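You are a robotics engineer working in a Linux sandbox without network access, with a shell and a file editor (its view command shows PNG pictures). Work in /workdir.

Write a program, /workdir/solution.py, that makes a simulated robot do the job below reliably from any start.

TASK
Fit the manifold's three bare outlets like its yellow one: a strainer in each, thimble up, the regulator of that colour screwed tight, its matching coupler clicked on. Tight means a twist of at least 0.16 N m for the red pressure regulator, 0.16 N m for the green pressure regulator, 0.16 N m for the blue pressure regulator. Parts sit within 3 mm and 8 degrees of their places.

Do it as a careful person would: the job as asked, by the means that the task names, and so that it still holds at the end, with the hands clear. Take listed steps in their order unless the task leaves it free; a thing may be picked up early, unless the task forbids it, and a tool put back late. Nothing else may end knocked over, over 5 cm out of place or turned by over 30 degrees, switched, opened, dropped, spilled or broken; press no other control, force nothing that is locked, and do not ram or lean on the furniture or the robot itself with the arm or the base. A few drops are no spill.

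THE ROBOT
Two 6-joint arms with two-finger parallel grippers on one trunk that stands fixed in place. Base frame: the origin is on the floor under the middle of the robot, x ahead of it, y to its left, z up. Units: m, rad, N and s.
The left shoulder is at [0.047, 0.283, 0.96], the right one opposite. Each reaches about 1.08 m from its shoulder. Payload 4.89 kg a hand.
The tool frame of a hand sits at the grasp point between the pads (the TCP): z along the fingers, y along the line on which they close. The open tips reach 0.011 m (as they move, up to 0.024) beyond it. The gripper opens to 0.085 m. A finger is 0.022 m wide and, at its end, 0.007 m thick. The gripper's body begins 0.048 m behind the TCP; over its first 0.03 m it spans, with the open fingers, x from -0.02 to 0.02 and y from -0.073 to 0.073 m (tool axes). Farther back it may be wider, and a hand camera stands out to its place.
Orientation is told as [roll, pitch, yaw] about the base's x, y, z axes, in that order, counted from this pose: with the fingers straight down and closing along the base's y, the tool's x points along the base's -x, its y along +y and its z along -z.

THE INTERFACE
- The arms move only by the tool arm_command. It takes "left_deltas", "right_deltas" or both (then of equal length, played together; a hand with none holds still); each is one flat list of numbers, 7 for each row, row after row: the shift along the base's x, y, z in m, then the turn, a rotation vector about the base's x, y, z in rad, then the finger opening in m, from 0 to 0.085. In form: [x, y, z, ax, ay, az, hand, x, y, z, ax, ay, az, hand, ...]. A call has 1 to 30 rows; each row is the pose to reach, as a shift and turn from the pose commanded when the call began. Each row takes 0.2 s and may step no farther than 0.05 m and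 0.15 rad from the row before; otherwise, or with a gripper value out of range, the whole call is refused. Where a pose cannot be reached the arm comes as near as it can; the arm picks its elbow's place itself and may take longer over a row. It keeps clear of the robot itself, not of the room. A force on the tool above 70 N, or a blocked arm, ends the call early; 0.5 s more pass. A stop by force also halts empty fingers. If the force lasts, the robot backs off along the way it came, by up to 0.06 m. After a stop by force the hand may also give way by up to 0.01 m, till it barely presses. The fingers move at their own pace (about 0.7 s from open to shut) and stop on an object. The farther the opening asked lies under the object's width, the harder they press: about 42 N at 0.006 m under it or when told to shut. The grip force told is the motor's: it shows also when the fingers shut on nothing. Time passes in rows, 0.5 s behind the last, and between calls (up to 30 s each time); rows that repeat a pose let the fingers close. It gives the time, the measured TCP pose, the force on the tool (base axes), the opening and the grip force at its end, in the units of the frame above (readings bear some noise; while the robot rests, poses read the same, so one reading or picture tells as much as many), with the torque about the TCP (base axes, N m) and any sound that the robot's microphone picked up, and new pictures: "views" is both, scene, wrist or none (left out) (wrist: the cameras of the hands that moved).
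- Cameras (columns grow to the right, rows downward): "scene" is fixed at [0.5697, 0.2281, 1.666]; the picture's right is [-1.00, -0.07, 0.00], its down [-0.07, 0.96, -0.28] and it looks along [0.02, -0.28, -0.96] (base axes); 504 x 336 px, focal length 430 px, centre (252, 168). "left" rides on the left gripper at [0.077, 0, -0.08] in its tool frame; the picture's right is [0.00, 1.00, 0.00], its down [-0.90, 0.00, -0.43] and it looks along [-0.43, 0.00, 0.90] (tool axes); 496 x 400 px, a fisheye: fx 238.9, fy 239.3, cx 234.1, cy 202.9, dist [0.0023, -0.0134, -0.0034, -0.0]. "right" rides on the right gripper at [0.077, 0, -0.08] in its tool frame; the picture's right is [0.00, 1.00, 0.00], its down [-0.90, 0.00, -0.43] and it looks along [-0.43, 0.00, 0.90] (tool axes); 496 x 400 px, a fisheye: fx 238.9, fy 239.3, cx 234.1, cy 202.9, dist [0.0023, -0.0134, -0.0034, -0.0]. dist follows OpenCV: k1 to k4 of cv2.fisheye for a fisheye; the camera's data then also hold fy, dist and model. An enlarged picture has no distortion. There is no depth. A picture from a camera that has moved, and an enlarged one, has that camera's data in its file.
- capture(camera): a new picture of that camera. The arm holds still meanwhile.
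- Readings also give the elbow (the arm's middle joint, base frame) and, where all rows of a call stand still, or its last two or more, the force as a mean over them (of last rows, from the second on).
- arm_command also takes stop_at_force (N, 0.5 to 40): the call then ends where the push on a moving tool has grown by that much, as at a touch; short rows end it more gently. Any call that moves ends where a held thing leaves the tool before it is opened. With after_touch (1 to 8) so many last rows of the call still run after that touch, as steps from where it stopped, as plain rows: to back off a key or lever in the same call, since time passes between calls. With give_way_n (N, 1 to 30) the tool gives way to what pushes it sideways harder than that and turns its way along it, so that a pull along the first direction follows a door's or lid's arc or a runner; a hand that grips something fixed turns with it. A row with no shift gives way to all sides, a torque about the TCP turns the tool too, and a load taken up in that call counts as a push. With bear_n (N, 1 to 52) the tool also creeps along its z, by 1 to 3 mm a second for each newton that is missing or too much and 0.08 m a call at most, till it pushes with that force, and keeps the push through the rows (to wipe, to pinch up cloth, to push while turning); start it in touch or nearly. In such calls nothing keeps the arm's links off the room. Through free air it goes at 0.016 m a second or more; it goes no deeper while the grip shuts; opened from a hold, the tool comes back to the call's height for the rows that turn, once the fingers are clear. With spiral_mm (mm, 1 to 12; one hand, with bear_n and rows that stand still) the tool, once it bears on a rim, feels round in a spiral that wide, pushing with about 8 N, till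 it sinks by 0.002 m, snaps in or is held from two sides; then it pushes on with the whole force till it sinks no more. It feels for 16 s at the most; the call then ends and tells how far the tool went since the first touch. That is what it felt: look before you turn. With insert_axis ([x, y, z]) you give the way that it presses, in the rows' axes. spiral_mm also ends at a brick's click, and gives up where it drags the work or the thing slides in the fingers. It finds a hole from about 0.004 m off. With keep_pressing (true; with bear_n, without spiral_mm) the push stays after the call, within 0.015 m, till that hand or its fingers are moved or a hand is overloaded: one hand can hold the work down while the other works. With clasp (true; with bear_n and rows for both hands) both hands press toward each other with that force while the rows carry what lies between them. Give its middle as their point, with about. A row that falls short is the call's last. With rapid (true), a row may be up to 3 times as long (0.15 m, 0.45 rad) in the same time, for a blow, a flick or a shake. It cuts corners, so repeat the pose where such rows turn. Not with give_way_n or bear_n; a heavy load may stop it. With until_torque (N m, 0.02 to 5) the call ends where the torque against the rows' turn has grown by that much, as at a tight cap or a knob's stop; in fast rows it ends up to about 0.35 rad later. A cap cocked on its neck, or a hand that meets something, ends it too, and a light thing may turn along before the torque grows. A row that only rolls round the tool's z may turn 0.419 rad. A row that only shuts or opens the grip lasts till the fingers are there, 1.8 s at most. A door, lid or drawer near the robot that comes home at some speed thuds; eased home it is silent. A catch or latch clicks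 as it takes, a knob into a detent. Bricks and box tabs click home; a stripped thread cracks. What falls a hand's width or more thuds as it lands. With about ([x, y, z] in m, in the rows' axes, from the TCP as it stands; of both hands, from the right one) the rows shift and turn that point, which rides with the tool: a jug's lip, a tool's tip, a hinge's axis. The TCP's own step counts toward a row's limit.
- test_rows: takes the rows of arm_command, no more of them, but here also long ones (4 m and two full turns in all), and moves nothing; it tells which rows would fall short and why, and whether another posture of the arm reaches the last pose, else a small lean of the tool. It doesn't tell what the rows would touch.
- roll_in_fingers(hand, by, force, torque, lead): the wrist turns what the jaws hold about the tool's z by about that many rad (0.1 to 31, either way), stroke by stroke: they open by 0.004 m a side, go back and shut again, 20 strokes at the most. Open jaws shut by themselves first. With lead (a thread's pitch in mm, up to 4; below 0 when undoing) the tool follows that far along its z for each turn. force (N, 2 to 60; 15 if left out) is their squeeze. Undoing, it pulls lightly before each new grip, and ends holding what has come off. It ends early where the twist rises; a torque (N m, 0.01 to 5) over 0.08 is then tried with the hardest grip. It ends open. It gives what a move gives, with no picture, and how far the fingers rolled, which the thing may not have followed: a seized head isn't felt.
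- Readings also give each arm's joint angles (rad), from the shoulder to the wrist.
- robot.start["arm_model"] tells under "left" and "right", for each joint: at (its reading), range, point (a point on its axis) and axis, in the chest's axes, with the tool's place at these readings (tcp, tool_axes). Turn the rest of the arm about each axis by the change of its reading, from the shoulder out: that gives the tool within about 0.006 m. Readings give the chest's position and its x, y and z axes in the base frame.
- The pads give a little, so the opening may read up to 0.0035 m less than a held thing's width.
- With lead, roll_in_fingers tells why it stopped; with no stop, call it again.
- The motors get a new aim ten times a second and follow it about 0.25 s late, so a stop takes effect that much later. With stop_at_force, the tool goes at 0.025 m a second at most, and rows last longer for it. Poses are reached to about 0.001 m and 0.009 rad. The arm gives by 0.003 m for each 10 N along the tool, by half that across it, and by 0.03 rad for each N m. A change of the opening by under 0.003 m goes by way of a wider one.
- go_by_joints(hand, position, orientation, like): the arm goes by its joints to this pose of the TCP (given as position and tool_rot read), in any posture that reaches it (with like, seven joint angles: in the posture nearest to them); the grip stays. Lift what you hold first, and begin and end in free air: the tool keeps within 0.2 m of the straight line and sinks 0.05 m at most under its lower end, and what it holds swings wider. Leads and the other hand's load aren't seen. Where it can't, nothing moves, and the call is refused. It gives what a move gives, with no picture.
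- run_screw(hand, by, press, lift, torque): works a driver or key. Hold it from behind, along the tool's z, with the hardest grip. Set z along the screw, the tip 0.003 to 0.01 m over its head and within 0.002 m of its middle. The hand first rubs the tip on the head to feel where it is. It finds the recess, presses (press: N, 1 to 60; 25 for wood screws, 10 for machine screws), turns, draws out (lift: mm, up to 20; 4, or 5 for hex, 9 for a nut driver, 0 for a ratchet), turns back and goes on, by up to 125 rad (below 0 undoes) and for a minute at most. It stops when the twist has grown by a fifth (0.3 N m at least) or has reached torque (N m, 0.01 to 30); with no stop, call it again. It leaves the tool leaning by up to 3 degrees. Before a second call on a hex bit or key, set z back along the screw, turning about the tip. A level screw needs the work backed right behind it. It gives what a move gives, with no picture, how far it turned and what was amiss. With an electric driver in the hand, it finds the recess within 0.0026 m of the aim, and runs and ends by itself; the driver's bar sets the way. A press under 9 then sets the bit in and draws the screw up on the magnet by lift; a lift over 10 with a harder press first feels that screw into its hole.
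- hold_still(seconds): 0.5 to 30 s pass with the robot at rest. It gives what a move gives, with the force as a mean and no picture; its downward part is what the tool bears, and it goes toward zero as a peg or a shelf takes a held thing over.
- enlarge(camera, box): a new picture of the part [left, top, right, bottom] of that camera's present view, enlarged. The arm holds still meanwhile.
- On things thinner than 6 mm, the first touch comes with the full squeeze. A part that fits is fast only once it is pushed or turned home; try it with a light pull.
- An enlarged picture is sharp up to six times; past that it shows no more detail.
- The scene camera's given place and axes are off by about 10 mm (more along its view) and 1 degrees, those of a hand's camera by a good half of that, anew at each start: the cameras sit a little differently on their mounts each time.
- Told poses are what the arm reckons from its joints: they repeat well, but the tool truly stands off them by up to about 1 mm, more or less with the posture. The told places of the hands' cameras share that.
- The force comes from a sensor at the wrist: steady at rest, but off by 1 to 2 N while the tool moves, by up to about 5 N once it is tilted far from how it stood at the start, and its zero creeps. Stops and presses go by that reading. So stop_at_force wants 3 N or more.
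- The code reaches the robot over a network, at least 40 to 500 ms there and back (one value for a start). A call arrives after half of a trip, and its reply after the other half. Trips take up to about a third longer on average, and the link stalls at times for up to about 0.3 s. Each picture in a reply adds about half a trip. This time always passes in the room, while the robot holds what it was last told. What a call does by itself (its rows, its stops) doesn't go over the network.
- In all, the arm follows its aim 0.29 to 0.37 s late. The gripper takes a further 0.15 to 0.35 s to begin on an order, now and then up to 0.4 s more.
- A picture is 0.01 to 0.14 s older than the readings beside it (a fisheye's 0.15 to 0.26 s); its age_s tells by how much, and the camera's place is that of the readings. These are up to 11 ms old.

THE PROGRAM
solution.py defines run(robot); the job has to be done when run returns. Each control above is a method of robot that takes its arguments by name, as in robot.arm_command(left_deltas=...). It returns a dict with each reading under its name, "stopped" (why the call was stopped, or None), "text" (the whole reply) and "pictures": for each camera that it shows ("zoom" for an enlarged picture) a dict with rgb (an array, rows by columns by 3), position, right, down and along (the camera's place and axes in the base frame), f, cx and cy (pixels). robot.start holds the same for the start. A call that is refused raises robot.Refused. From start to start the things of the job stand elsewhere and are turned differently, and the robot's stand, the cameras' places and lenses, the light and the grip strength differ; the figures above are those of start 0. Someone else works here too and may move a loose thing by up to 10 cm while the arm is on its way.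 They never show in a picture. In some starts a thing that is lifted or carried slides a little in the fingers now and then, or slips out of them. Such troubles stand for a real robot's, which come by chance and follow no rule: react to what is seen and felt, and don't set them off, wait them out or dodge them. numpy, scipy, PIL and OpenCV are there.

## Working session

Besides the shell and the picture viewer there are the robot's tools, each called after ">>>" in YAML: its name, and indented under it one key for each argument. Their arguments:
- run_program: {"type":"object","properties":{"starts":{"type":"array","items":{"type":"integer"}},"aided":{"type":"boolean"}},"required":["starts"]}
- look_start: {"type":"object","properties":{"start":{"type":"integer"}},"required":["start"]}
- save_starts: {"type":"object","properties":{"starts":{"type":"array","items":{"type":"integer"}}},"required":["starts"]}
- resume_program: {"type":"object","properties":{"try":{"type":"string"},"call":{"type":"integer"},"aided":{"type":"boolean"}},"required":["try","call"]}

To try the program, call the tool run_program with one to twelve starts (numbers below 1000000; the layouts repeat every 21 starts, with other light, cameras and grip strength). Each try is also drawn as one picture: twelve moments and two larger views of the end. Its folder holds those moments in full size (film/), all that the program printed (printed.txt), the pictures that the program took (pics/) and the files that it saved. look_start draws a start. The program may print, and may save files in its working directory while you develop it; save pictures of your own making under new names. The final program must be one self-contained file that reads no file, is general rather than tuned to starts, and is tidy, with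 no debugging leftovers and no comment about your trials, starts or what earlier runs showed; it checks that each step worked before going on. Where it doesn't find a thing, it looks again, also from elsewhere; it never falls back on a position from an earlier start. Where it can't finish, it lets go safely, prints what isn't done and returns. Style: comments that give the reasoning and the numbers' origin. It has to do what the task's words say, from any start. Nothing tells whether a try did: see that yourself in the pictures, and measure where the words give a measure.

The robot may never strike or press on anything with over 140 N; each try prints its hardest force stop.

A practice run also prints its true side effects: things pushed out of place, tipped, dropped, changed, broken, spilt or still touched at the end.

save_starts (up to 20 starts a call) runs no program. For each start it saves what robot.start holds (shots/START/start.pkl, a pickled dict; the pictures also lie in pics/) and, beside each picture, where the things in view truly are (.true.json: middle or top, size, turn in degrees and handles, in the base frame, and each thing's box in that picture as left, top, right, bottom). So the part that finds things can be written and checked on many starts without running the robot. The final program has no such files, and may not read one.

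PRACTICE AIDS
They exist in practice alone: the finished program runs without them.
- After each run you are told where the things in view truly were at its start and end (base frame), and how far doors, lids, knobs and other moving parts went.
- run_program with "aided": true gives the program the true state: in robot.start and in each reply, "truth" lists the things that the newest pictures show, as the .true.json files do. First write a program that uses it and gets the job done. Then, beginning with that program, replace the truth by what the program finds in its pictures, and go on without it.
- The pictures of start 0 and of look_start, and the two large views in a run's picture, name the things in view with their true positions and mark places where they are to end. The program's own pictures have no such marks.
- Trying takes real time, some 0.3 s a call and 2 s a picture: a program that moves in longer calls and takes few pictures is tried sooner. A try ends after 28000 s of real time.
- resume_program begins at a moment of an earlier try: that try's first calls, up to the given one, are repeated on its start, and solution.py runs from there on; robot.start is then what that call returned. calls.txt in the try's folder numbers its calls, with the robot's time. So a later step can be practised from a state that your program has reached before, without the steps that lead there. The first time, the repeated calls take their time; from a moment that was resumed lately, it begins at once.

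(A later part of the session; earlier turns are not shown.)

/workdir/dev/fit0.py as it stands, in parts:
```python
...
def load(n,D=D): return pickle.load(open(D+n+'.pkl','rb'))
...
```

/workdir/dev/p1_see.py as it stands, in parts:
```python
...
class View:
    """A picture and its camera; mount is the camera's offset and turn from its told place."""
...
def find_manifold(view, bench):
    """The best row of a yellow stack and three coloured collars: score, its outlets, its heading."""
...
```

View /workdir/pics/m.png

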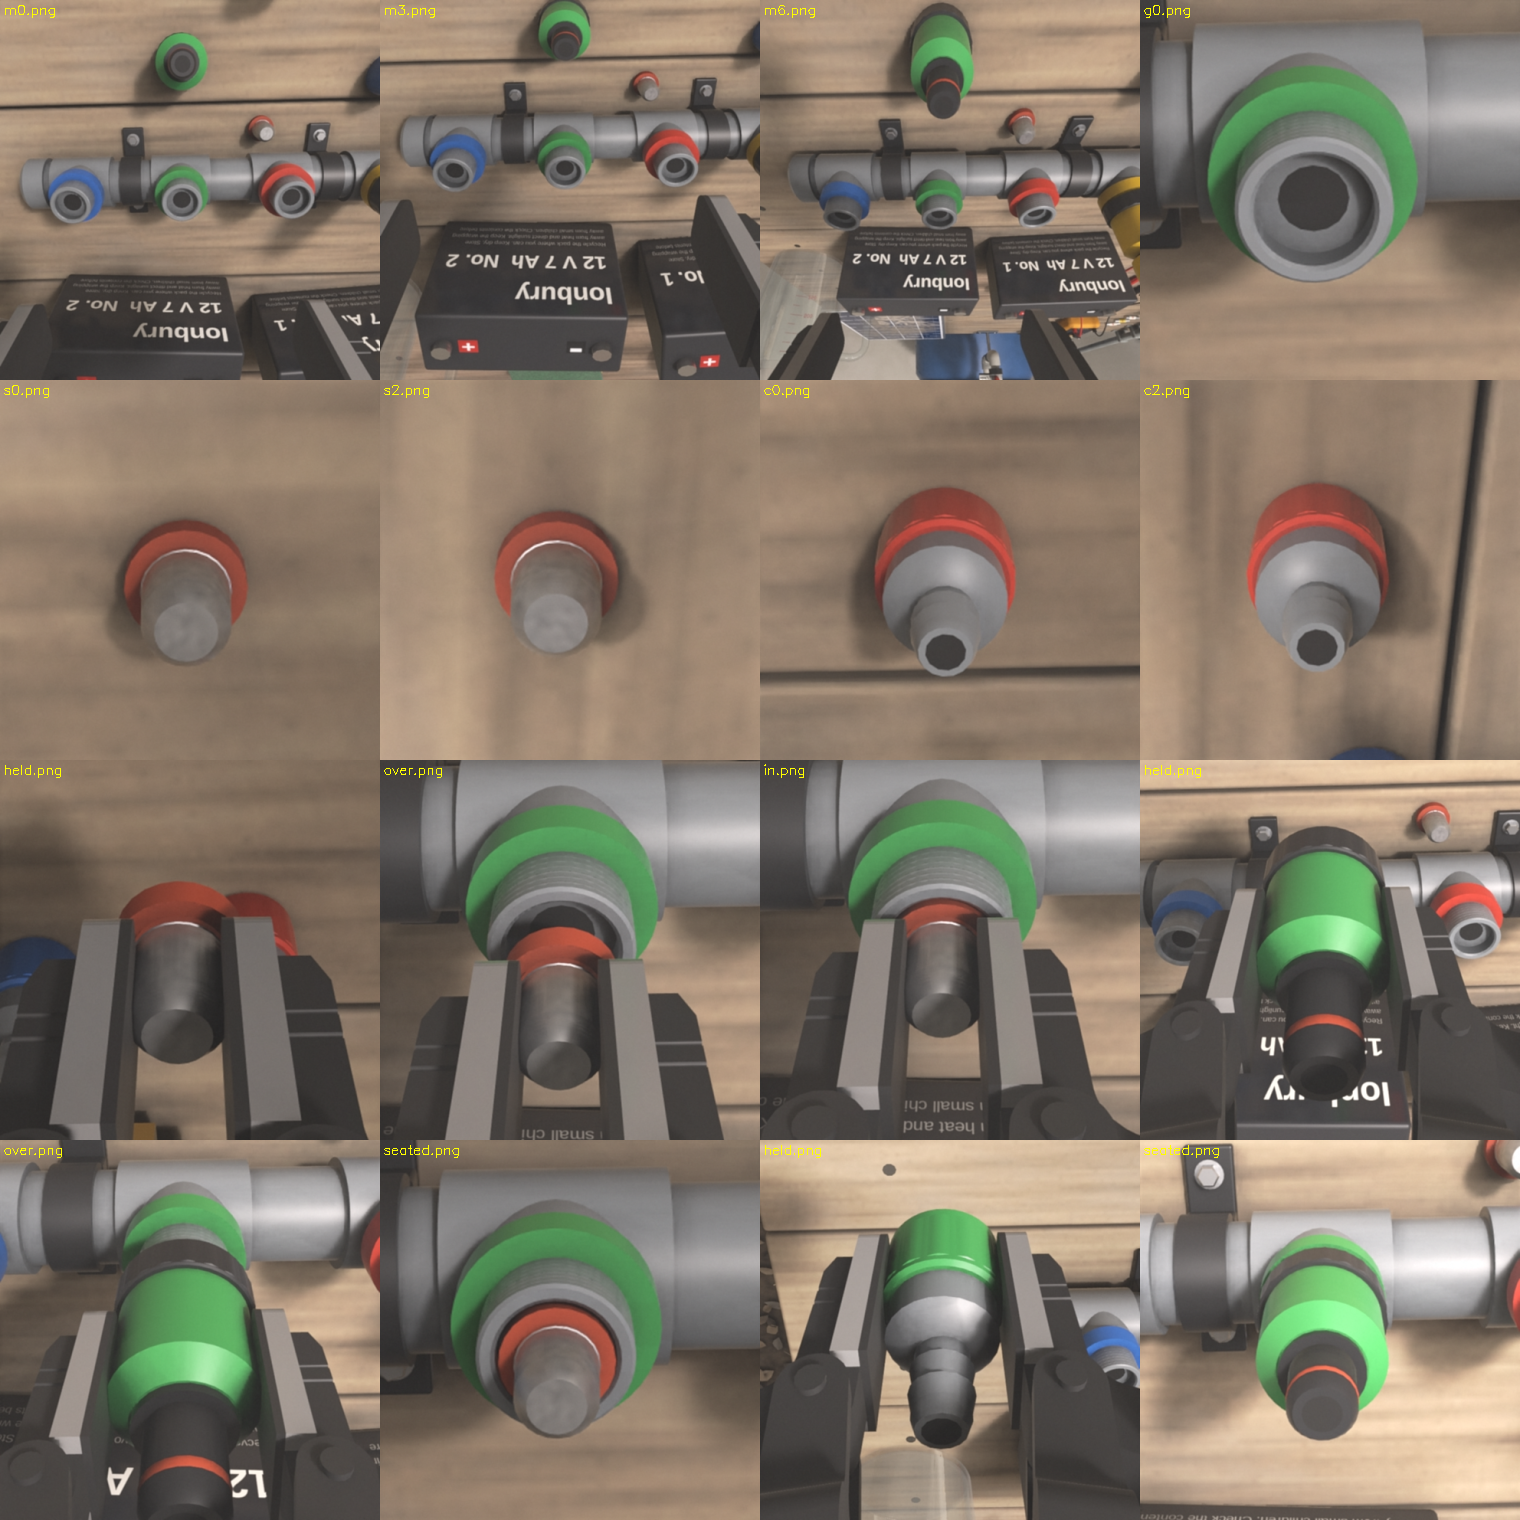

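```bash
cd /workdir; python3 - <<'E'
import cv2,numpy as np
ims=[cv2.imread(f'shots/{s}/pics/000_scene.png') for s in range(21)]
for i,m in enumerate(ims): cv2.putText(m,str(i),(5,20),0,0.7,(0,255,255),2)
ims+= [np.zeros_like(ims[0])]*3
cv2.imwrite('pics/m.png',np.vstack([np.hstack(ims[i:i+4]) for i in range(0,24,4)]))
E
```

```text
(no output)
```

View /workdir/pics/m.png

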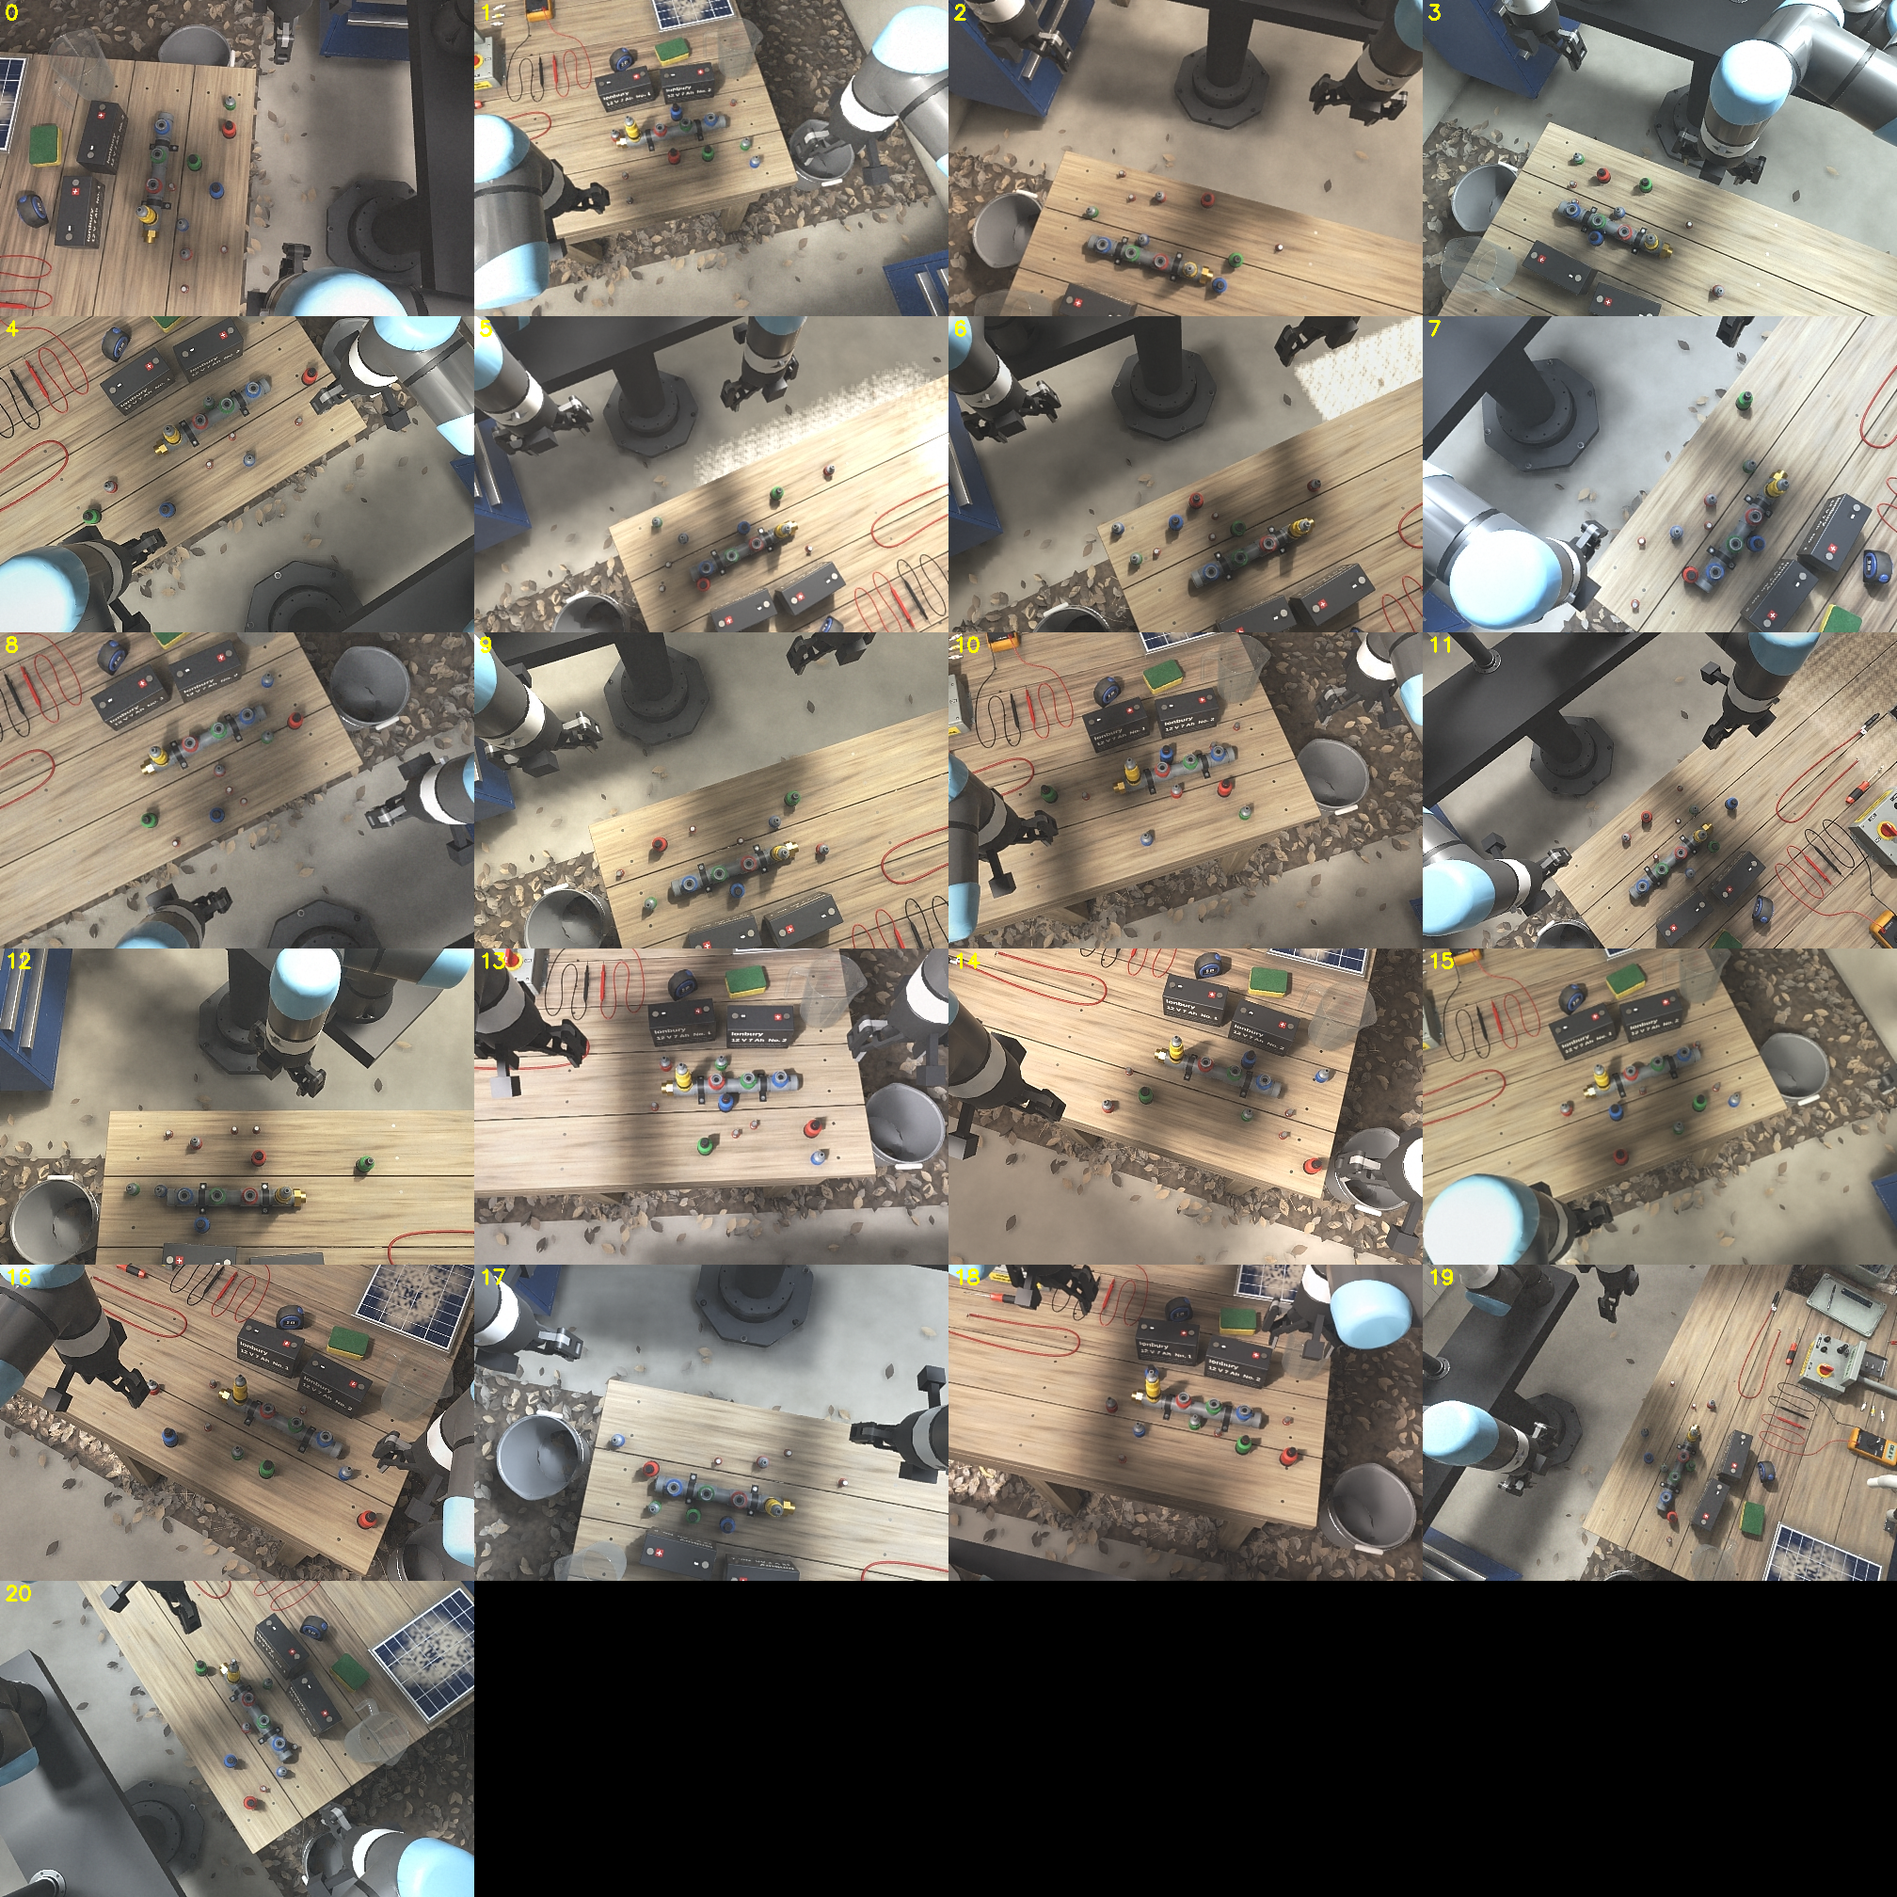

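```bash
cd /workdir/dev; cat > lay.py <<'E'
from p1_see import *
import pickle,json,glob
np.set_printoptions(suppress=True,linewidth=200,precision=3)
LAY={}
for l in range(21):
    best=None; things={}
    for s in range(l,61,21):
        d=pickle.load(open(f'../shots/{s}/start.pkl','rb'))
        for c in ('scene','left','right'):
            r=find_manifold(View(d['pictures'][c]),0.72)
            if best is None or r[0]>best[0]: best=r
            for t in json.load(open(f'../shots/{s}/pics/000_{c}.true.json'))['things']:
                things[(t['name'],round(t['centre'][0],2),round(t['centre'][1],2))]=t
    LAY[l]=dict(outlets=[o.foot for o in best[1]],heading=best[2],things=list(things.values()),start={k:v for k,v in d.items() if k!='pictures'})
    print(l,'%.2f'%best[0],best[1][2].foot,np.round(np.degrees(best[2])),d['left_position'],d['right_position'],d['chest position'])
    print('    ',' '.join('%s(%.2f,%.2f)'%(''.join(w[0] for w in t['name'].split()),*t['centre'][:2]) for t in things.values()))
pickle.dump(LAY,open('lay.pkl','wb'))
E
python3 lay.py; python3 -c "
import pickle,pprint
d=pickle.load(open('../shots/0/start.pkl','rb')); print(d.keys()); pprint.pprint(d['arm_model'],width=200); print({k:v for k,v in d['pictures']['left'].items() if k!='rgb'})"
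```

```text
0 0.88 [ 0.772 -0.032  0.787] 270.0 [0.5897, 0.3593, 1.0318] [0.5498, -0.1074, 1.1317] [-0.0, -0.0002, 0.9601]
     ts(0.69,0.24) ts(0.74,0.02) ts(0.60,0.15) rpr(0.62,-0.13) rhc(0.69,0.17) gpr(0.69,-0.04) ghc(0.62,-0.21) bpr(0.63,0.02) bhc(0.71,0.10) ral(0.89,0.51)
1 0.98 [0.824 0.076 0.787] 272.0 [0.5649, 0.2753, 1.1106] [0.5313, -0.1802, 1.1304] [0.0001, 0.0002, 0.9598]
     ts(0.66,0.24) ts(0.73,0.25) ts(0.89,-0.10) rpr(0.75,0.10) rhc(0.85,0.25) gpr(0.74,0.01) ghc(0.74,-0.10) bpr(0.89,0.07) bhc(0.69,-0.11)
2 0.94 [ 0.928 -0.04   0.787] 273.0 [0.5376, 0.1583, 1.1226] [0.4922, -0.2688, 1.1087] [0.0002, -0.0, 0.96]
     ts(0.81,0.30) ts(0.79,-0.10) ts(0.73,-0.14) rpr(0.75,0.10) rhc(0.77,-0.03) gpr(0.87,0.20) ghc(0.85,-0.18) bpr(0.94,0.17) bhc(0.89,-0.04)
3 0.96 [ 0.708 -0.104  0.787] 270.0 [0.5467, 0.1243, 1.0879] [0.5036, -0.2454, 1.0845] [-0.0001, 0.0, 0.9601]
     ts(0.70,-0.19) ts(0.64,0.12) ts(0.66,-0.21) rpr(0.60,-0.14) rhc(0.76,0.24) gpr(0.59,-0.03) ghc(0.58,-0.23) bpr(0.76,-0.09) bhc(0.68,-0.06) sbN1(0.88,0.05)
4 0.94 [ 0.712 -0.088  0.787] 270.0 [0.5131, 0.2252, 1.073] [0.4855, -0.2802, 1.1141] [-0.0, -0.0002, 0.96]
     ts(0.61,-0.23) ts(0.63,0.01) ts(0.66,-0.07) rpr(0.69,-0.31) rhc(0.71,0.24) gpr(0.67,0.31) ghc(0.76,-0.07) bpr(0.59,0.15) bhc(0.59,-0.08) sbN2(0.86,-0.13)
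5 0.67 [ 0.852 -0.012  0.787] 270.0 [0.6234, 0.181, 1.0479] [0.5532, -0.324, 1.0271] [-0.0, 0.0001, 0.9601]
     ts(0.82,-0.20) ts(0.90,0.21) ts(0.77,-0.16) rpr(0.86,-0.09) rhc(0.73,0.37) gpr(0.72,0.20) ghc(0.66,-0.14) bpr(0.77,0.07) bhc(0.73,-0.09)
6 0.94 [ 0.816 -0.148  0.787] 267.0 [0.5467, 0.1241, 1.132] [0.6364, -0.4709, 1.0718] [0.0001, 0.0001, 0.9601]
     ts(0.73,-0.31) ts(0.71,-0.15) ts(0.75,-0.17) rpr(0.66,-0.17) rhc(0.75,0.11) gpr(0.76,-0.11) ghc(0.72,-0.36) bpr(0.69,-0.24) bhc(0.64,-0.37)
7 0.96 [ 0.824 -0.048  0.787] 272.0 [0.619, 0.1701, 1.0519] [0.5525, -0.2902, 1.1161] [0.0001, 0.0002, 0.9598]
     ts(0.66,-0.16) ts(0.73,-0.28) ts(0.76,-0.04) rpr(0.79,-0.15) rhc(0.73,0.01) gpr(0.66,0.24) ghc(0.76,0.12) bpr(0.87,-0.01) bhc(0.71,-0.10)
8 0.80 [0.808 0.004 0.787] 270.0 [0.5077, 0.2375, 1.0762] [0.6453, -0.3403, 1.0802] [0.0002, 0.0001, 0.9601]
     ts(0.70,0.04) ts(0.64,0.21) ts(0.66,0.03) rpr(0.77,-0.17) rhc(0.75,0.04) gpr(0.71,0.24) ghc(0.77,-0.09) bpr(0.66,0.09) bhc(0.89,-0.15)
9 0.84 [ 0.828 -0.008  0.787] 267.0 [0.6234, 0.373, 1.0739] [0.5131, -0.2257, 1.0424] [0.0, -0.0002, 0.96]
     ts(0.77,0.08) ts(0.75,-0.22) ts(0.70,-0.02) rpr(0.71,-0.11) rhc(0.85,0.26) gpr(0.71,0.23) ghc(0.84,-0.17) bpr(0.88,0.03) bhc(0.75,0.17)
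10 0.88 [ 0.772 -0.148  0.787] 270.0 [0.5498, 0.11, 1.1109] [0.5354, -0.256, 1.0589] [0.0, 0.0001, 0.9599]
     ts(0.78,0.12) ts(0.85,-0.30) ts(0.82,-0.22) rpr(0.69,-0.21) rhc(0.72,-0.09) gpr(0.81,0.21) ghc(0.62,-0.24) bpr(0.82,-0.10) bhc(0.63,0.01) mj(0.98,-0.33) sbN2(0.91,-0.18) ral(0.89,0.41) sbN1(0.93,0.00)
11 0.92 [0.772 0.    0.787] 270.0 [0.5111, 0.3375, 1.035] [0.6431, -0.2497, 1.0541] [-0.0, 0.0001, 0.9601]
     ts(0.74,0.01) ts(0.62,0.21) ts(0.70,0.14) rpr(0.63,0.07) rhc(0.63,-0.02) gpr(0.83,0.16) ghc(0.70,0.20) bpr(0.77,0.30) bhc(0.84,0.06) sbN2(0.91,-0.03) mj(0.98,-0.18)
12 0.99 [0.644 0.513 0.787] 316.0 [0.4901, 0.5487, 1.0422] [0.5596, 0.0258, 1.0512] [0.0, -0.0, 0.9598]
     ts(0.63,0.32) ts(0.47,0.46) ts(0.51,0.43) rpr(0.52,0.52) rhc(0.60,0.39) gpr(0.35,0.70) ghc(0.78,0.36) bpr(0.72,0.53) bhc(0.73,0.41) sbN1(0.66,0.73) sbN2(0.77,0.59)
13 0.95 [ 0.664 -0.056  0.787] 273.0 [0.6862, 0.2886, 1.0575] [0.6017, -0.2082, 1.0558] [-0.0, -0.0, 0.9601]
     ts(0.64,0.17) ts(0.56,-0.01) ts(0.58,-0.06) rpr(0.56,-0.19) rhc(0.74,0.14) gpr(0.53,0.06) ghc(0.74,0.01) bpr(0.63,0.01) bhc(0.50,-0.19) mj(0.88,-0.23) sbN2(0.81,-0.08) sbN1(0.83,0.10) ral(0.79,0.51) rtp(0.99,0.31) tm(0.95,0.10) btp(0.99,0.35)
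14 0.94 [0.856 0.012 0.787] 270.0 [0.5362, 0.1627, 1.0522] [0.52, -0.2094, 1.0869] [-0.0, 0.0002, 0.9598]
     ts(0.83,-0.15) ts(0.82,0.25) ts(0.78,-0.15) rpr(0.72,-0.23) rhc(0.71,0.27) gpr(0.77,0.19) ghc(0.80,-0.06) bpr(0.93,-0.02) bhc(0.95,-0.20)
15 0.96 [ 0.896 -0.096  0.787] 273.0 [0.5511, 0.1048, 1.0325] [0.5558, -0.3569, 1.0965] [-0.0001, 0.0001, 0.9601]
     ts(0.91,-0.22) ts(0.84,-0.04) ts(0.78,-0.22) rpr(0.69,0.07) rhc(0.86,0.16) gpr(0.75,-0.16) ghc(0.71,-0.09) bpr(0.80,0.04) bhc(0.72,-0.25)
16 0.84 [0.768 0.068 0.787] 270.0 [0.4983, 0.3331, 1.0894] [0.6198, -0.1534, 1.074] [-0.0, 0.0, 0.9603]
     ts(0.69,0.24) ts(0.80,0.29) ts(0.84,0.06) rpr(0.66,-0.17) rhc(0.71,0.41) gpr(0.66,0.07) ghc(0.66,0.14) bpr(0.62,0.30) bhc(0.74,-0.09) mj(0.98,-0.13) sbN2(0.91,0.02)
17 0.95 [ 0.76  -0.048  0.787] 270.0 [0.5112, 0.23, 1.0799] [0.5829, -0.2637, 1.0585] [-0.0, 0.0002, 0.9601]
     ts(0.70,-0.03) ts(0.70,0.26) ts(0.65,0.12) rpr(0.75,-0.18) rhc(0.69,0.07) gpr(0.83,-0.07) ghc(0.83,-0.15) bpr(0.84,0.01) bhc(0.70,-0.27) sbN1(0.93,0.10)
18 0.98 [ 0.572 -0.032  0.787] 272.0 [0.6611, 0.3152, 1.0439] [0.609, -0.2351, 1.0552] [-0.0, -0.0001, 0.9599]
     ts(0.42,0.14) ts(0.60,-0.23) ts(0.53,-0.07) rpr(0.50,-0.24) rhc(0.54,0.20) gpr(0.51,-0.13) ghc(0.54,-0.01) bpr(0.64,0.12) bhc(0.49,0.12) sbN2(0.71,-0.08) mj(0.78,-0.23) sbN1(0.73,0.10) ral(0.69,0.51) tm(0.85,0.10) s(0.86,-0.06) ts(0.80,0.61) is(0.92,0.52) Pfl(0.72,0.65) rtp(0.89,0.31) btp(0.89,0.35) rtl(0.91,0.26)
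19 0.54 [0.8   0.02  0.787] 270.0 [0.6188, 0.3025, 1.0536] [0.5256, -0.1959, 1.0366] [-0.0, -0.0, 0.9599]
     ts(0.79,0.27) ts(0.68,0.32) ts(0.89,-0.18) rpr(0.87,-0.12) rhc(0.84,0.30) gpr(0.86,0.06) ghc(0.78,0.02) bpr(0.72,0.03) bhc(0.67,0.11)
20 0.77 [0.584 0.06  0.787] 273.0 [0.5709, 0.2752, 1.0313] [0.5947, -0.1935, 1.0433] [-0.0, 0.0, 0.96]
     ts(0.48,-0.09) ts(0.61,0.25) ts(0.61,-0.05) rpr(0.43,-0.10) rhc(0.53,0.07) gpr(0.52,0.28) ghc(0.65,0.14) bpr(0.45,0.02) bhc(0.55,-0.08) mj(0.78,-0.13) sbN1(0.73,0.20) sbN2(0.71,0.02) tm(0.85,0.20)
dict_keys(['stopped', 'text', 'time_s', 'left_position', 'left_tool_rot', 'left_force', 'left_wrist_torque', 'left_width', 'left_finger_force', 'left_joint angles', 'left_elbow', 'right_position', 'right_tool_rot', 'right_force', 'right_wrist_torque', 'right_width', 'right_finger_force', 'right_joint angles', 'right_elbow', 'chest position', 'chest axes', 'pictures', 'arm_model'])
{'left': {'at': [0.09215, -0.07819, 0.0, 1.67482, 1.59785, 1.5708, 0.09338],
          'axis': [[0.0, 0.0, -1.0], [0.092, 0.9958, 0.0], [0.0, 0.0, 0.0], [0.092, 0.9958, 0.0], [-0.092, -0.9958, 0.0], [0.9958, -0.092, 0.0011], [-0.0011, 0.0001, 1.0]],
          'point': [[0.06, 0.42, 0.0], [0.0473, 0.2826, 0.0], [0.0473, 0.2826, 0.0], [0.0263, 0.4161, 0.4237], [0.4165, 0.38, 0.4136], [0.4048, 0.2536, 0.4136], [0.5045, 0.2444, 0.3137]],
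          'range': [[-2.96706, 2.96706], [-1.65806, 1.95477], [0.0, 0.0], [0.03491, 2.86234], [-1.15192, 4.76475], [-2.96706, 2.96706], [-3.05433, 3.05433]],
          'slides': [False, False, False, False, False, False, False],
          'tcp': [0.5047, 0.2444, 0.1716],
          'tool_axes': [[-1.0, -0.0013, -0.0011], [-0.0013, 1.0, -0.0001], [0.0011, -0.0001, -1.0]]},
 'right': {'at': [0.17523, 0.03107, 0.0, 1.79018, 1.82282, 1.57097, 0.17209],
           'axis': [[0.0, 0.0, 1.0], [-0.1743, 0.9847, 0.0], [0.0, 0.0, 0.0], [-0.1743, 0.9847, 0.0], [0.1743, -0.9847, 0.0], [-0.9847, -0.1743, -0.0015], [0.0015, 0.0001, -1.0]],
           'point': [[0.06, -0.42, 0.0], [0.0359, -0.2841, 0.0], [0.0359, -0.2841, 0.0], [0.0718, -0.4108, 0.4248], [0.4457, -0.3446, 0.3276], [0.4236, -0.2196, 0.3276], [0.5222, -0.2021, 0.2278]],
           'range': [[-2.96706, 2.96706], [-1.65806, 1.95477], [0.0, 0.0], [0.03491, 2.86234], [-1.15192, 4.76475], [-2.96706, 2.96706], [-3.05433, 3.05433]],
           'slides': [False, False, False, False, False, False, False],
           'tcp': [0.5224, -0.2021, 0.0857],
           'tool_axes': [[-1.0, -0.0031, -0.0015], [-0.0031, 1.0, 0.0001], [0.0015, 0.0001, -1.0]]}}
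{'position': array([0.4279, 0.2442, 1.2115]), 'right': array([ 5.e-04,  1.e+00, -2.e-04]), 'down': array([ 9.023e-01, -4.000e-04,  4.312e-01]), 'along': array([ 4.312e-01, -4.000e-04, -9.023e-01]), 'f': 238.9, 'cx': 234.1, 'cy': 202.9, 'fy': 239.3, 'dist': array([ 0.0023, -0.0134, -0.0034, -0.    ]), 'model': 'fisheye', 'age_s': 0.181}
```

```bash
cd /workdir; for r in 008 009 010 011 012; do echo "=== $r"; sed -n '/^def run/,$p' runs/${r}_start0/solution.py | cut -c1-220; done | head -120; cut -c1-260 runs/009_start0/printed.txt | head -40
```

```text
=== 008
def run(robot):
    b = H(robot, 'right')
    b.w = 0.03; b.rows([[0, 0, 0.002, 0, 0, 0, b.w]] * 3)
    O = np.array([0.7751, -0.0452, 0.7877])
    b.move([O[0], O[1], 0.90], R0); b.zoom('seated', O, 0.03)
    b.move([0.693, -0.045, 0.86], R0, w=0.055)
    P = b.truth('green pressure regulator', np.array([0.693, -0.045]))
    b.move([P[0], P[1], 0.83], R0, hold=2)
    P = b.truth('green pressure regulator', np.array([0.693, -0.045]))
    b.move([P[0], P[1], 0.7205 + 0.018 + 0.024], R0, step=0.005, stop_at_force=8); b.show('at')
    b.w = 0.0; b.rows([[0, 0, 0, 0, 0, 0, b.w]] * 3); b.show('grip')
    p, R = b.pose(); grip = R.T @ (np.array([P[0], P[1], 0.7205]) - p); grip[1] = 0
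    b.move([P[0], P[1], 0.89], R0, hold=2); b.show('up')
    p, R = b.pose(); b.zoom('held', p + R @ grip + [0, 0, 0.03], 0.04)
    b.move(O - R0 @ grip + [0, 0, 0.04], R0)
    b.settle(O - R0 @ grip + [0, 0, 0.03], R0); b.show('over')
    b.move(O - R0 @ grip + [0, 0, 0.004], R0, step=0.005, stop_at_force=5); b.show('near')
    b.zoom('over', O + [0, 0, 0.02], 0.04)
    for k in range(12):
        o = b.rows([[0, 0, -0.0015, 0, 0, 0, b.w]] * 3); b.show('ins')
        if o['right_mean force'][2] > 7: break
    b.zoom('in', O + [0, 0, 0.02], 0.04)
    b.truth('green pressure regulator', O)
    for k in range(6):
        b.rows([[0, 0, 0, 0, 0, -0.1 * i, b.w] for i in (1, 2, 3, 4, 4, 4)]); b.show('turn')
    b.truth('green pressure regulator', O)
=== 009
def run(robot):
    b = H(robot, 'right')
    O = np.array([0.7751, -0.0452, 0.7877]); tot = 2.4; n = 0
    for stroke in range(6):
        p, R = b.pose()
        b.w = 0.041; b.rows([[0, 0, 0.002 if stroke == 0 else 0, 0, 0, 0, b.w]] * 3)
        b.move(p, Rt(2.4)); b.show('back')
        b.w = 0.0; b.rows([[0, 0, 0, 0, 0, 0, b.w]] * 3); b.show('grip')
        for k in range(12):
            o = b.rows([[0, 0, -0.00012 * min(i, 4) / 4, 0, 0, -0.1 * i, b.w] for i in (1, 2, 3, 4, 4, 4)]); tot += 0.4
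            if k % 4 == 3 or abs(o['right_wrist_torque'][2]) > 0.08: b.show('turn %.1f' % tot)
            if abs(o['right_wrist_torque'][2]) > 0.1: break
        else: continue
        break
    b.truth('green pressure regulator', O)
    for k in range(14):
        o = b.rows([[0, 0, 0, 0, 0, -0.05, b.w]] * 3); tot += 0.05
        b.show('turn %.2f' % tot)
    b.truth('green pressure regulator', O)
    b.zoom('in', O + [0, 0, 0.02], 0.04)
=== 010
def run(robot):
    b = H(robot, 'right')
    O = np.array([0.7751, -0.0452, 0.7877])
    b.w = 0.045; b.rows([[0, 0, 0.0, 0, 0, 0, b.w]] * 3)
    b.move([O[0], O[1], 0.92], R0); b.zoom('seated', O + [0, 0, 0.02], 0.045)
    b.move([0.62, -0.207, 0.88], R0, w=0.05)
    P = b.truth('green hose coupler', np.array([0.62, -0.207]))
    b.move([P[0], P[1], 0.82], R0, hold=2)
    P = b.truth('green hose coupler', P)
    b.move([P[0], P[1], 0.82], R0, hold=2)
    b.move([P[0], P[1], 0.7205 + 0.005 + 0.024], R0, step=0.005, stop_at_force=8); b.show('at')
    b.w = 0.0; b.rows([[0, 0, 0, 0, 0, 0, b.w]] * 3); b.show('grip')
    p, R = b.pose(); grip = R.T @ (np.array([P[0], P[1], 0.7205]) - p); grip[1] = 0
    b.move([P[0], P[1], 0.90], R0, hold=2); b.show('up')
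    p, R = b.pose(); b.zoom('held', p + R @ grip + [0, 0, 0.025], 0.035)
    T = np.array([O[0], O[1], 0.8413])
    b.move(T - R0 @ grip + [0, 0, 0.03], R0)
    b.settle(T - R0 @ grip + [0, 0, 0.01], R0); b.show('over')
    b.zoom('over', T + [0, 0, 0.01], 0.04)
    b.move(T - R0 @ grip + [0, 0, 0.0], R0, step=0.005, stop_at_force=5); b.show('near')
    for k in range(25):
        o = b.rows([[0, 0, -0.002, 0, 0, 0, b.w]] * 3); b.show('ins')
        if o['right_mean force'][2] > 38: break
    b.zoom('in', T + [0, 0, 0.0], 0.04)
    b.truth('green hose coupler', O)
    p, R = b.pose()
    for k in range(12):
        o = b.rows([[0, 0, 0.002, 0, 0, 0, b.w]] * 3); b.show('pull')
        if o['right_mean force'][2] < -8: break
    b.truth('green hose coupler', O)
    b.w = 0.045; b.rows([[0, 0, -0.003, 0, 0, 0, b.w]] * 3)
    b.move([O[0], O[1], 0.95], R0)
    b.move([0.63, 0.02, 0.89], Rt(0, 0.9), hold=3); b.zoom('y0', [0.772, 0.025, 0.82], 0.11)
=== 011
def run(robot):
    b = H(robot, 'right')
    O = np.array([0.7751, -0.0452, 0.7877])
    b.w = 0.045; b.rows([[0, 0, 0.0, 0, 0, 0, b.w]] * 3)
    b.move([O[0], O[1], 0.92], R0); b.zoom('seated', O + [0, 0, 0.02], 0.045)
    b.move([0.62, -0.207, 0.88], R0, w=0.05)
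    P = b.truth('green hose coupler', np.array([0.62, -0.207]))
    b.move([P[0], P[1], 0.82], R0, hold=2)
    P = b.truth('green hose coupler', P)
    b.move([P[0], P[1], 0.82], R0, hold=2)
    b.move([P[0], P[1], 0.7205 + 0.005 + 0.024], R0, step=0.005, stop_at_force=8); b.show('at')
    b.w = 0.0; b.rows([[0, 0, 0, 0, 0, 0, b.w]] * 3); b.show('grip')
    p, R = b.pose(); grip = R.T @ (np.array([P[0], P[1], 0.7205]) - p); grip[1] = 0
    b.move([P[0], P[1], 0.90], R0, hold=2); b.show('up')
    p, R = b.pose(); b.zoom('held', p + R @ grip + [0, 0, 0.025], 0.035)
    T = np.array([O[0], O[1], 0.8413])
    b.move(T - R0 @ grip + [0, 0, 0.03], R0)
    b.settle(T - R0 @ grip + [0, 0, 0.01], R0); b.show('over')
    b.zoom('over', T + [0, 0, 0.01], 0.04)
    b.move(T - R0 @ grip + [0, 0, 0.0], R0, step=0.005, stop_at_force=5); b.show('near')
    for k in range(25):
        o = b.rows([[0, 0, -0.002, 0, 0, 0, b.w]] * 3); b.show('ins')
        if o['right_mean force'][2] > 38: break
    b.zoom('in', T + [0, 0, 0.0], 0.04)
    b.truth('green hose coupler', O)
    p, R = b.pose()
    for k in range(12):
        o = b.rows([[0, 0, 0.002, 0, 0, 0, b.w]] * 3); b.show('pull')
        if o['right_mean force'][2] < -8: break
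    b.truth('green hose coupler', O)
    b.w = 0.045; b.rows([[0, 0, -0.003, 0, 0, 0, b.w]] * 3)
    b.move([O[0], O[1], 0.95], R0)
    b.move([0.63, 0.02, 0.89], Rt(0, 0.9), hold=3); b.zoom('y0', [0.772, 0.025, 0.82], 0.11)
=== 012
def run(robot):
    b = H(robot, 'right'); b.w = 0.0
    p0, R = b.pose(); w = b.last['right_width']
back t 113.7 p [0.7748, -0.0452, 0.8244] r [0.001, 0.002, 2.396] F [-0.3, -0.3, 0.3] T [0.05, -0.06, 0.01] w 0.0415 0.0 None []
grip t 115.7 p [0.7748, -0.0451, 0.8243] r [0.002, 0.002, 2.395] F [0.46, -0.02, 0.76] T [0.05, -0.01, 0.02] w 0.0319 41.6 None []
turn 4.0 t 123.6 p [0.7747, -0.0455, 0.8238] r [0.002, 0.002, 0.801] F [0.07, 0.21, 0.93] T [-0.02, -0.01, 0.01] w 0.0319 41.8 None []
turn 5.6 t 131.4 p [0.7747, -0.0452, 0.8234] r [0.002, 0.005, -0.803] F [-0.44, 1.57, 0.64] T [0.08, -0.2, 0.03] w 0.0319 42.1 None []
turn 7.2 t 139.4 p [0.7747, -0.0452, 0.8229] r [0.002, 0.005, -2.402] F [-0.36, 0.91, 0.78] T [-0.1, 0.04, 0.02] w 0.0319 42.0 None []
back t 150.1 p [0.7747, -0.0451, 0.8225] r [0.005, 0.003, 2.402] F [0.4, 0.0, 0.1] T [0.01, 0.04, 0.0] w 0.0408 0.0 None []
grip t 152.1 p [0.7747, -0.0452, 0.8226] r [0.005, 0.003, 2.402] F [0.02, -0.21, 0.48] T [0.07, -0.02, 0.0] w 0.0319 42.1 None []
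turn 8.8 t 159.9 p [0.7747, -0.0453, 0.8222] r [0.005, 0.002, 0.801] F [-0.29, -0.04, 0.5] T [0.0, -0.04, 0.02] w 0.0319 41.6 None []
turn 10.4 t 167.8 p [0.7746, -0.0452, 0.8216] r [0.007, 0.002, -0.798] F [0.01, -0.11, 0.63] T [-0.05, -0.04, 0.01] w 0.0319 41.8 None []
turn 12.0 t 175.6 p [0.7747, -0.045, 0.8212] r [0.007, 0.003, -2.398] F [-0.06, -0.29, 0.44] T [0.1, -0.02, 0.01] w 0.0319 42.0 None []
back t 186.1 p [0.7749, -0.0449, 0.8216] r [-0.005, 0.003, 2.403] F [-0.2, 0.0, 0.6] T [0.0, 0.0, 0.01] w 0.0408 0.2 None []
grip t 187.9 p [0.7747, -0.0451, 0.8215] r [-0.002, 0.002, 2.405] F [-1.12, -1.36, 0.75] T [0.04, -0.05, 0.02] w 0.0317 41.8 None []
turn 13.6 t 195.8 p [0.7749, -0.045, 0.8213] r [-0.004, 0.002, 0.803] F [0.32, -0.42, 0.18] T [0.03, -0.01, 0.05] w 0.0317 42.0 None []
turn 15.2 t 203.7 p [0.7751, -0.0452, 0.8208] r [-0.001, 0.003, -0.794] F [-0.08, -0.18, 0.64] T [0.01, 0.0, 0.04] w 0.0317 42.0 None []
turn 16.8 t 211.5 p [0.7748, -0.0453, 0.8201] r [-0.004, 0.005, -2.396] F [0.09, -0.12, 0.51] T [-0.05, 0.03, 0.02] w 0.0317 42.1 None []
back t 221.8 p [0.7749, -0.045, 0.8199] r [-0.002, -0.005, 2.4] F [-0.9, -0.3, 0.5] T [0.06, -0.13, 0.0] w 0.0415 0.0 None []
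grip t 223.8 p [0.7748, -0.0452, 0.82] r [0.0, -0.005, 2.398] F [-0.82, -0.81, 0.87] T [0.03, 0.04, 0.01] w 0.0317 41.5 None []
turn 18.4 t 231.7 p [0.7747, -0.0452, 0.8196] r [-0.002, -0.007, 0.806] F [0.29, -0.39, 0.48] T [0.07, 0.04, 0.04] w 0.0317 41.2 None []
turn 18.8 t 233.6 p [0.7747, -0.0451, 0.8194] r [0.0, -0.005, 0.408] F [0.31, -0.11, 0.28] T [-0.04, 0.11, 0.32] w 0.0317 41.4 None []
truth green pressure regulator [0.775, -0.046, 0.809] -19.0 0
turn 18.85 t 235.3 p [0.7747, -0.0451, 0.8194] r [0.0, -0.005, 0.359] F [0.04, -0.38, 0.41] T [0.02, -0.01, 0.3] w 0.0317 41.6 None []
turn 18.90 t 236.6 p [0.7747, -0.0451, 0.8194] r [0.0, -0.005, 0.325] F [0.47, -0.21, 0.53] T [-0.02, -0.03, 0.74] w 0.0317 41.8 None []
turn 18.95 t 238.0 p [0.7747, -0.0451, 0.8194] r [0.0, -0.005, 0.272] F [-0.14, -0.4, 0.51] T [0.01, -0.02, 0.7] w 0.0317 41.0 None []
turn 19.00 t 239.4 p [0.7753, -0.045, 0.8194] r [0.0, -0.007, 0.222] F [2.02, 0.57, 0.31] T [-0.01, -0.1, 0.64] w 0.0319 41.8 None []
turn 19.05 t 240.7 p [0.775, -0.0451, 0.8194] r [0.0, 0.0, 0.169] F [-0.02, 0.04, 0.46] T [-0.03, -0.01, 0.59] w 0.0319 41.8 None []
turn 19.10 t 242.1 p [0.7751, -0.0451, 0.8194] r [0.0, 0.0, 0.115] F [0.41, -0.08, 0.06] T [-0.03, 0.02, 0.49] w 0.0319 42.2 None []
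turn 19.15 t 243.4 p [0.7751, -0.0451, 0.8194] r [0.0, 0.0, 0.064] F [-0.2, -0.23, 0.34] T [-0.01, -0.05, 0.43] w 0.0319 41.8 None []
turn 19.20 t 244.8 p [0.7751, -0.0451, 0.8194] r [0.0, 0.0, 0.012] F [0.11, -0.82, 0.1] T [0.02, -0.01, 0.4] w 0.0317 42.0 None []
turn 19.25 t 246.2 p [0.775, -0.0452, 0.8193] r [0.0, 0.0, -0.038] F [-0.19, 0.08, 0.31] T [0.02, -0.15, 0.26] w 0.0317 41.5 None []
turn 19.30 t 247.6 p [0.775, -0.0452, 0.8194] r [0.0, 0.0, -0.083] F [-0.06, -0.52, 0.42] T [0.05, -0.03, 0.57] w 0.0317 41.8 None []
turn 19.35 t 248.9 p [0.775, -0.0453, 0.8194] r [0.0, 0.0, -0.127] F [0.05, -0.24, 0.8] T [-0.07, 0.02, 0.71] w 0.0312 42.1 None []
turn 19.40 t 250.3 p [0.775, -0.0453, 0.8193] r [0.0, 0.0, -0.176] F [-0.03, -0.36, 0.75] T [-0.06, -0.02, 0.87] w 0.0312 41.8 None []
turn 19.45 t 251.7 p [0.7749, -0.0453, 0.8193] r [0.0, 0.0, -0.223] F [0.23, -0.03, 0.09] T [-0.03, 0.0, 0.76] w 0.0317 41.9 None []
turn 19.50 t 253.0 p [0.7749, -0.0453, 0.8193] r [0.0, 0.0, -0.277] F [-0.41, -0.18, 0.42] T [-0.01, -0.09, 0.65] w 0.0317 41.6 None []
truth green pressure regulator [0.775, -0.046, 0.809] -22.0 0
```

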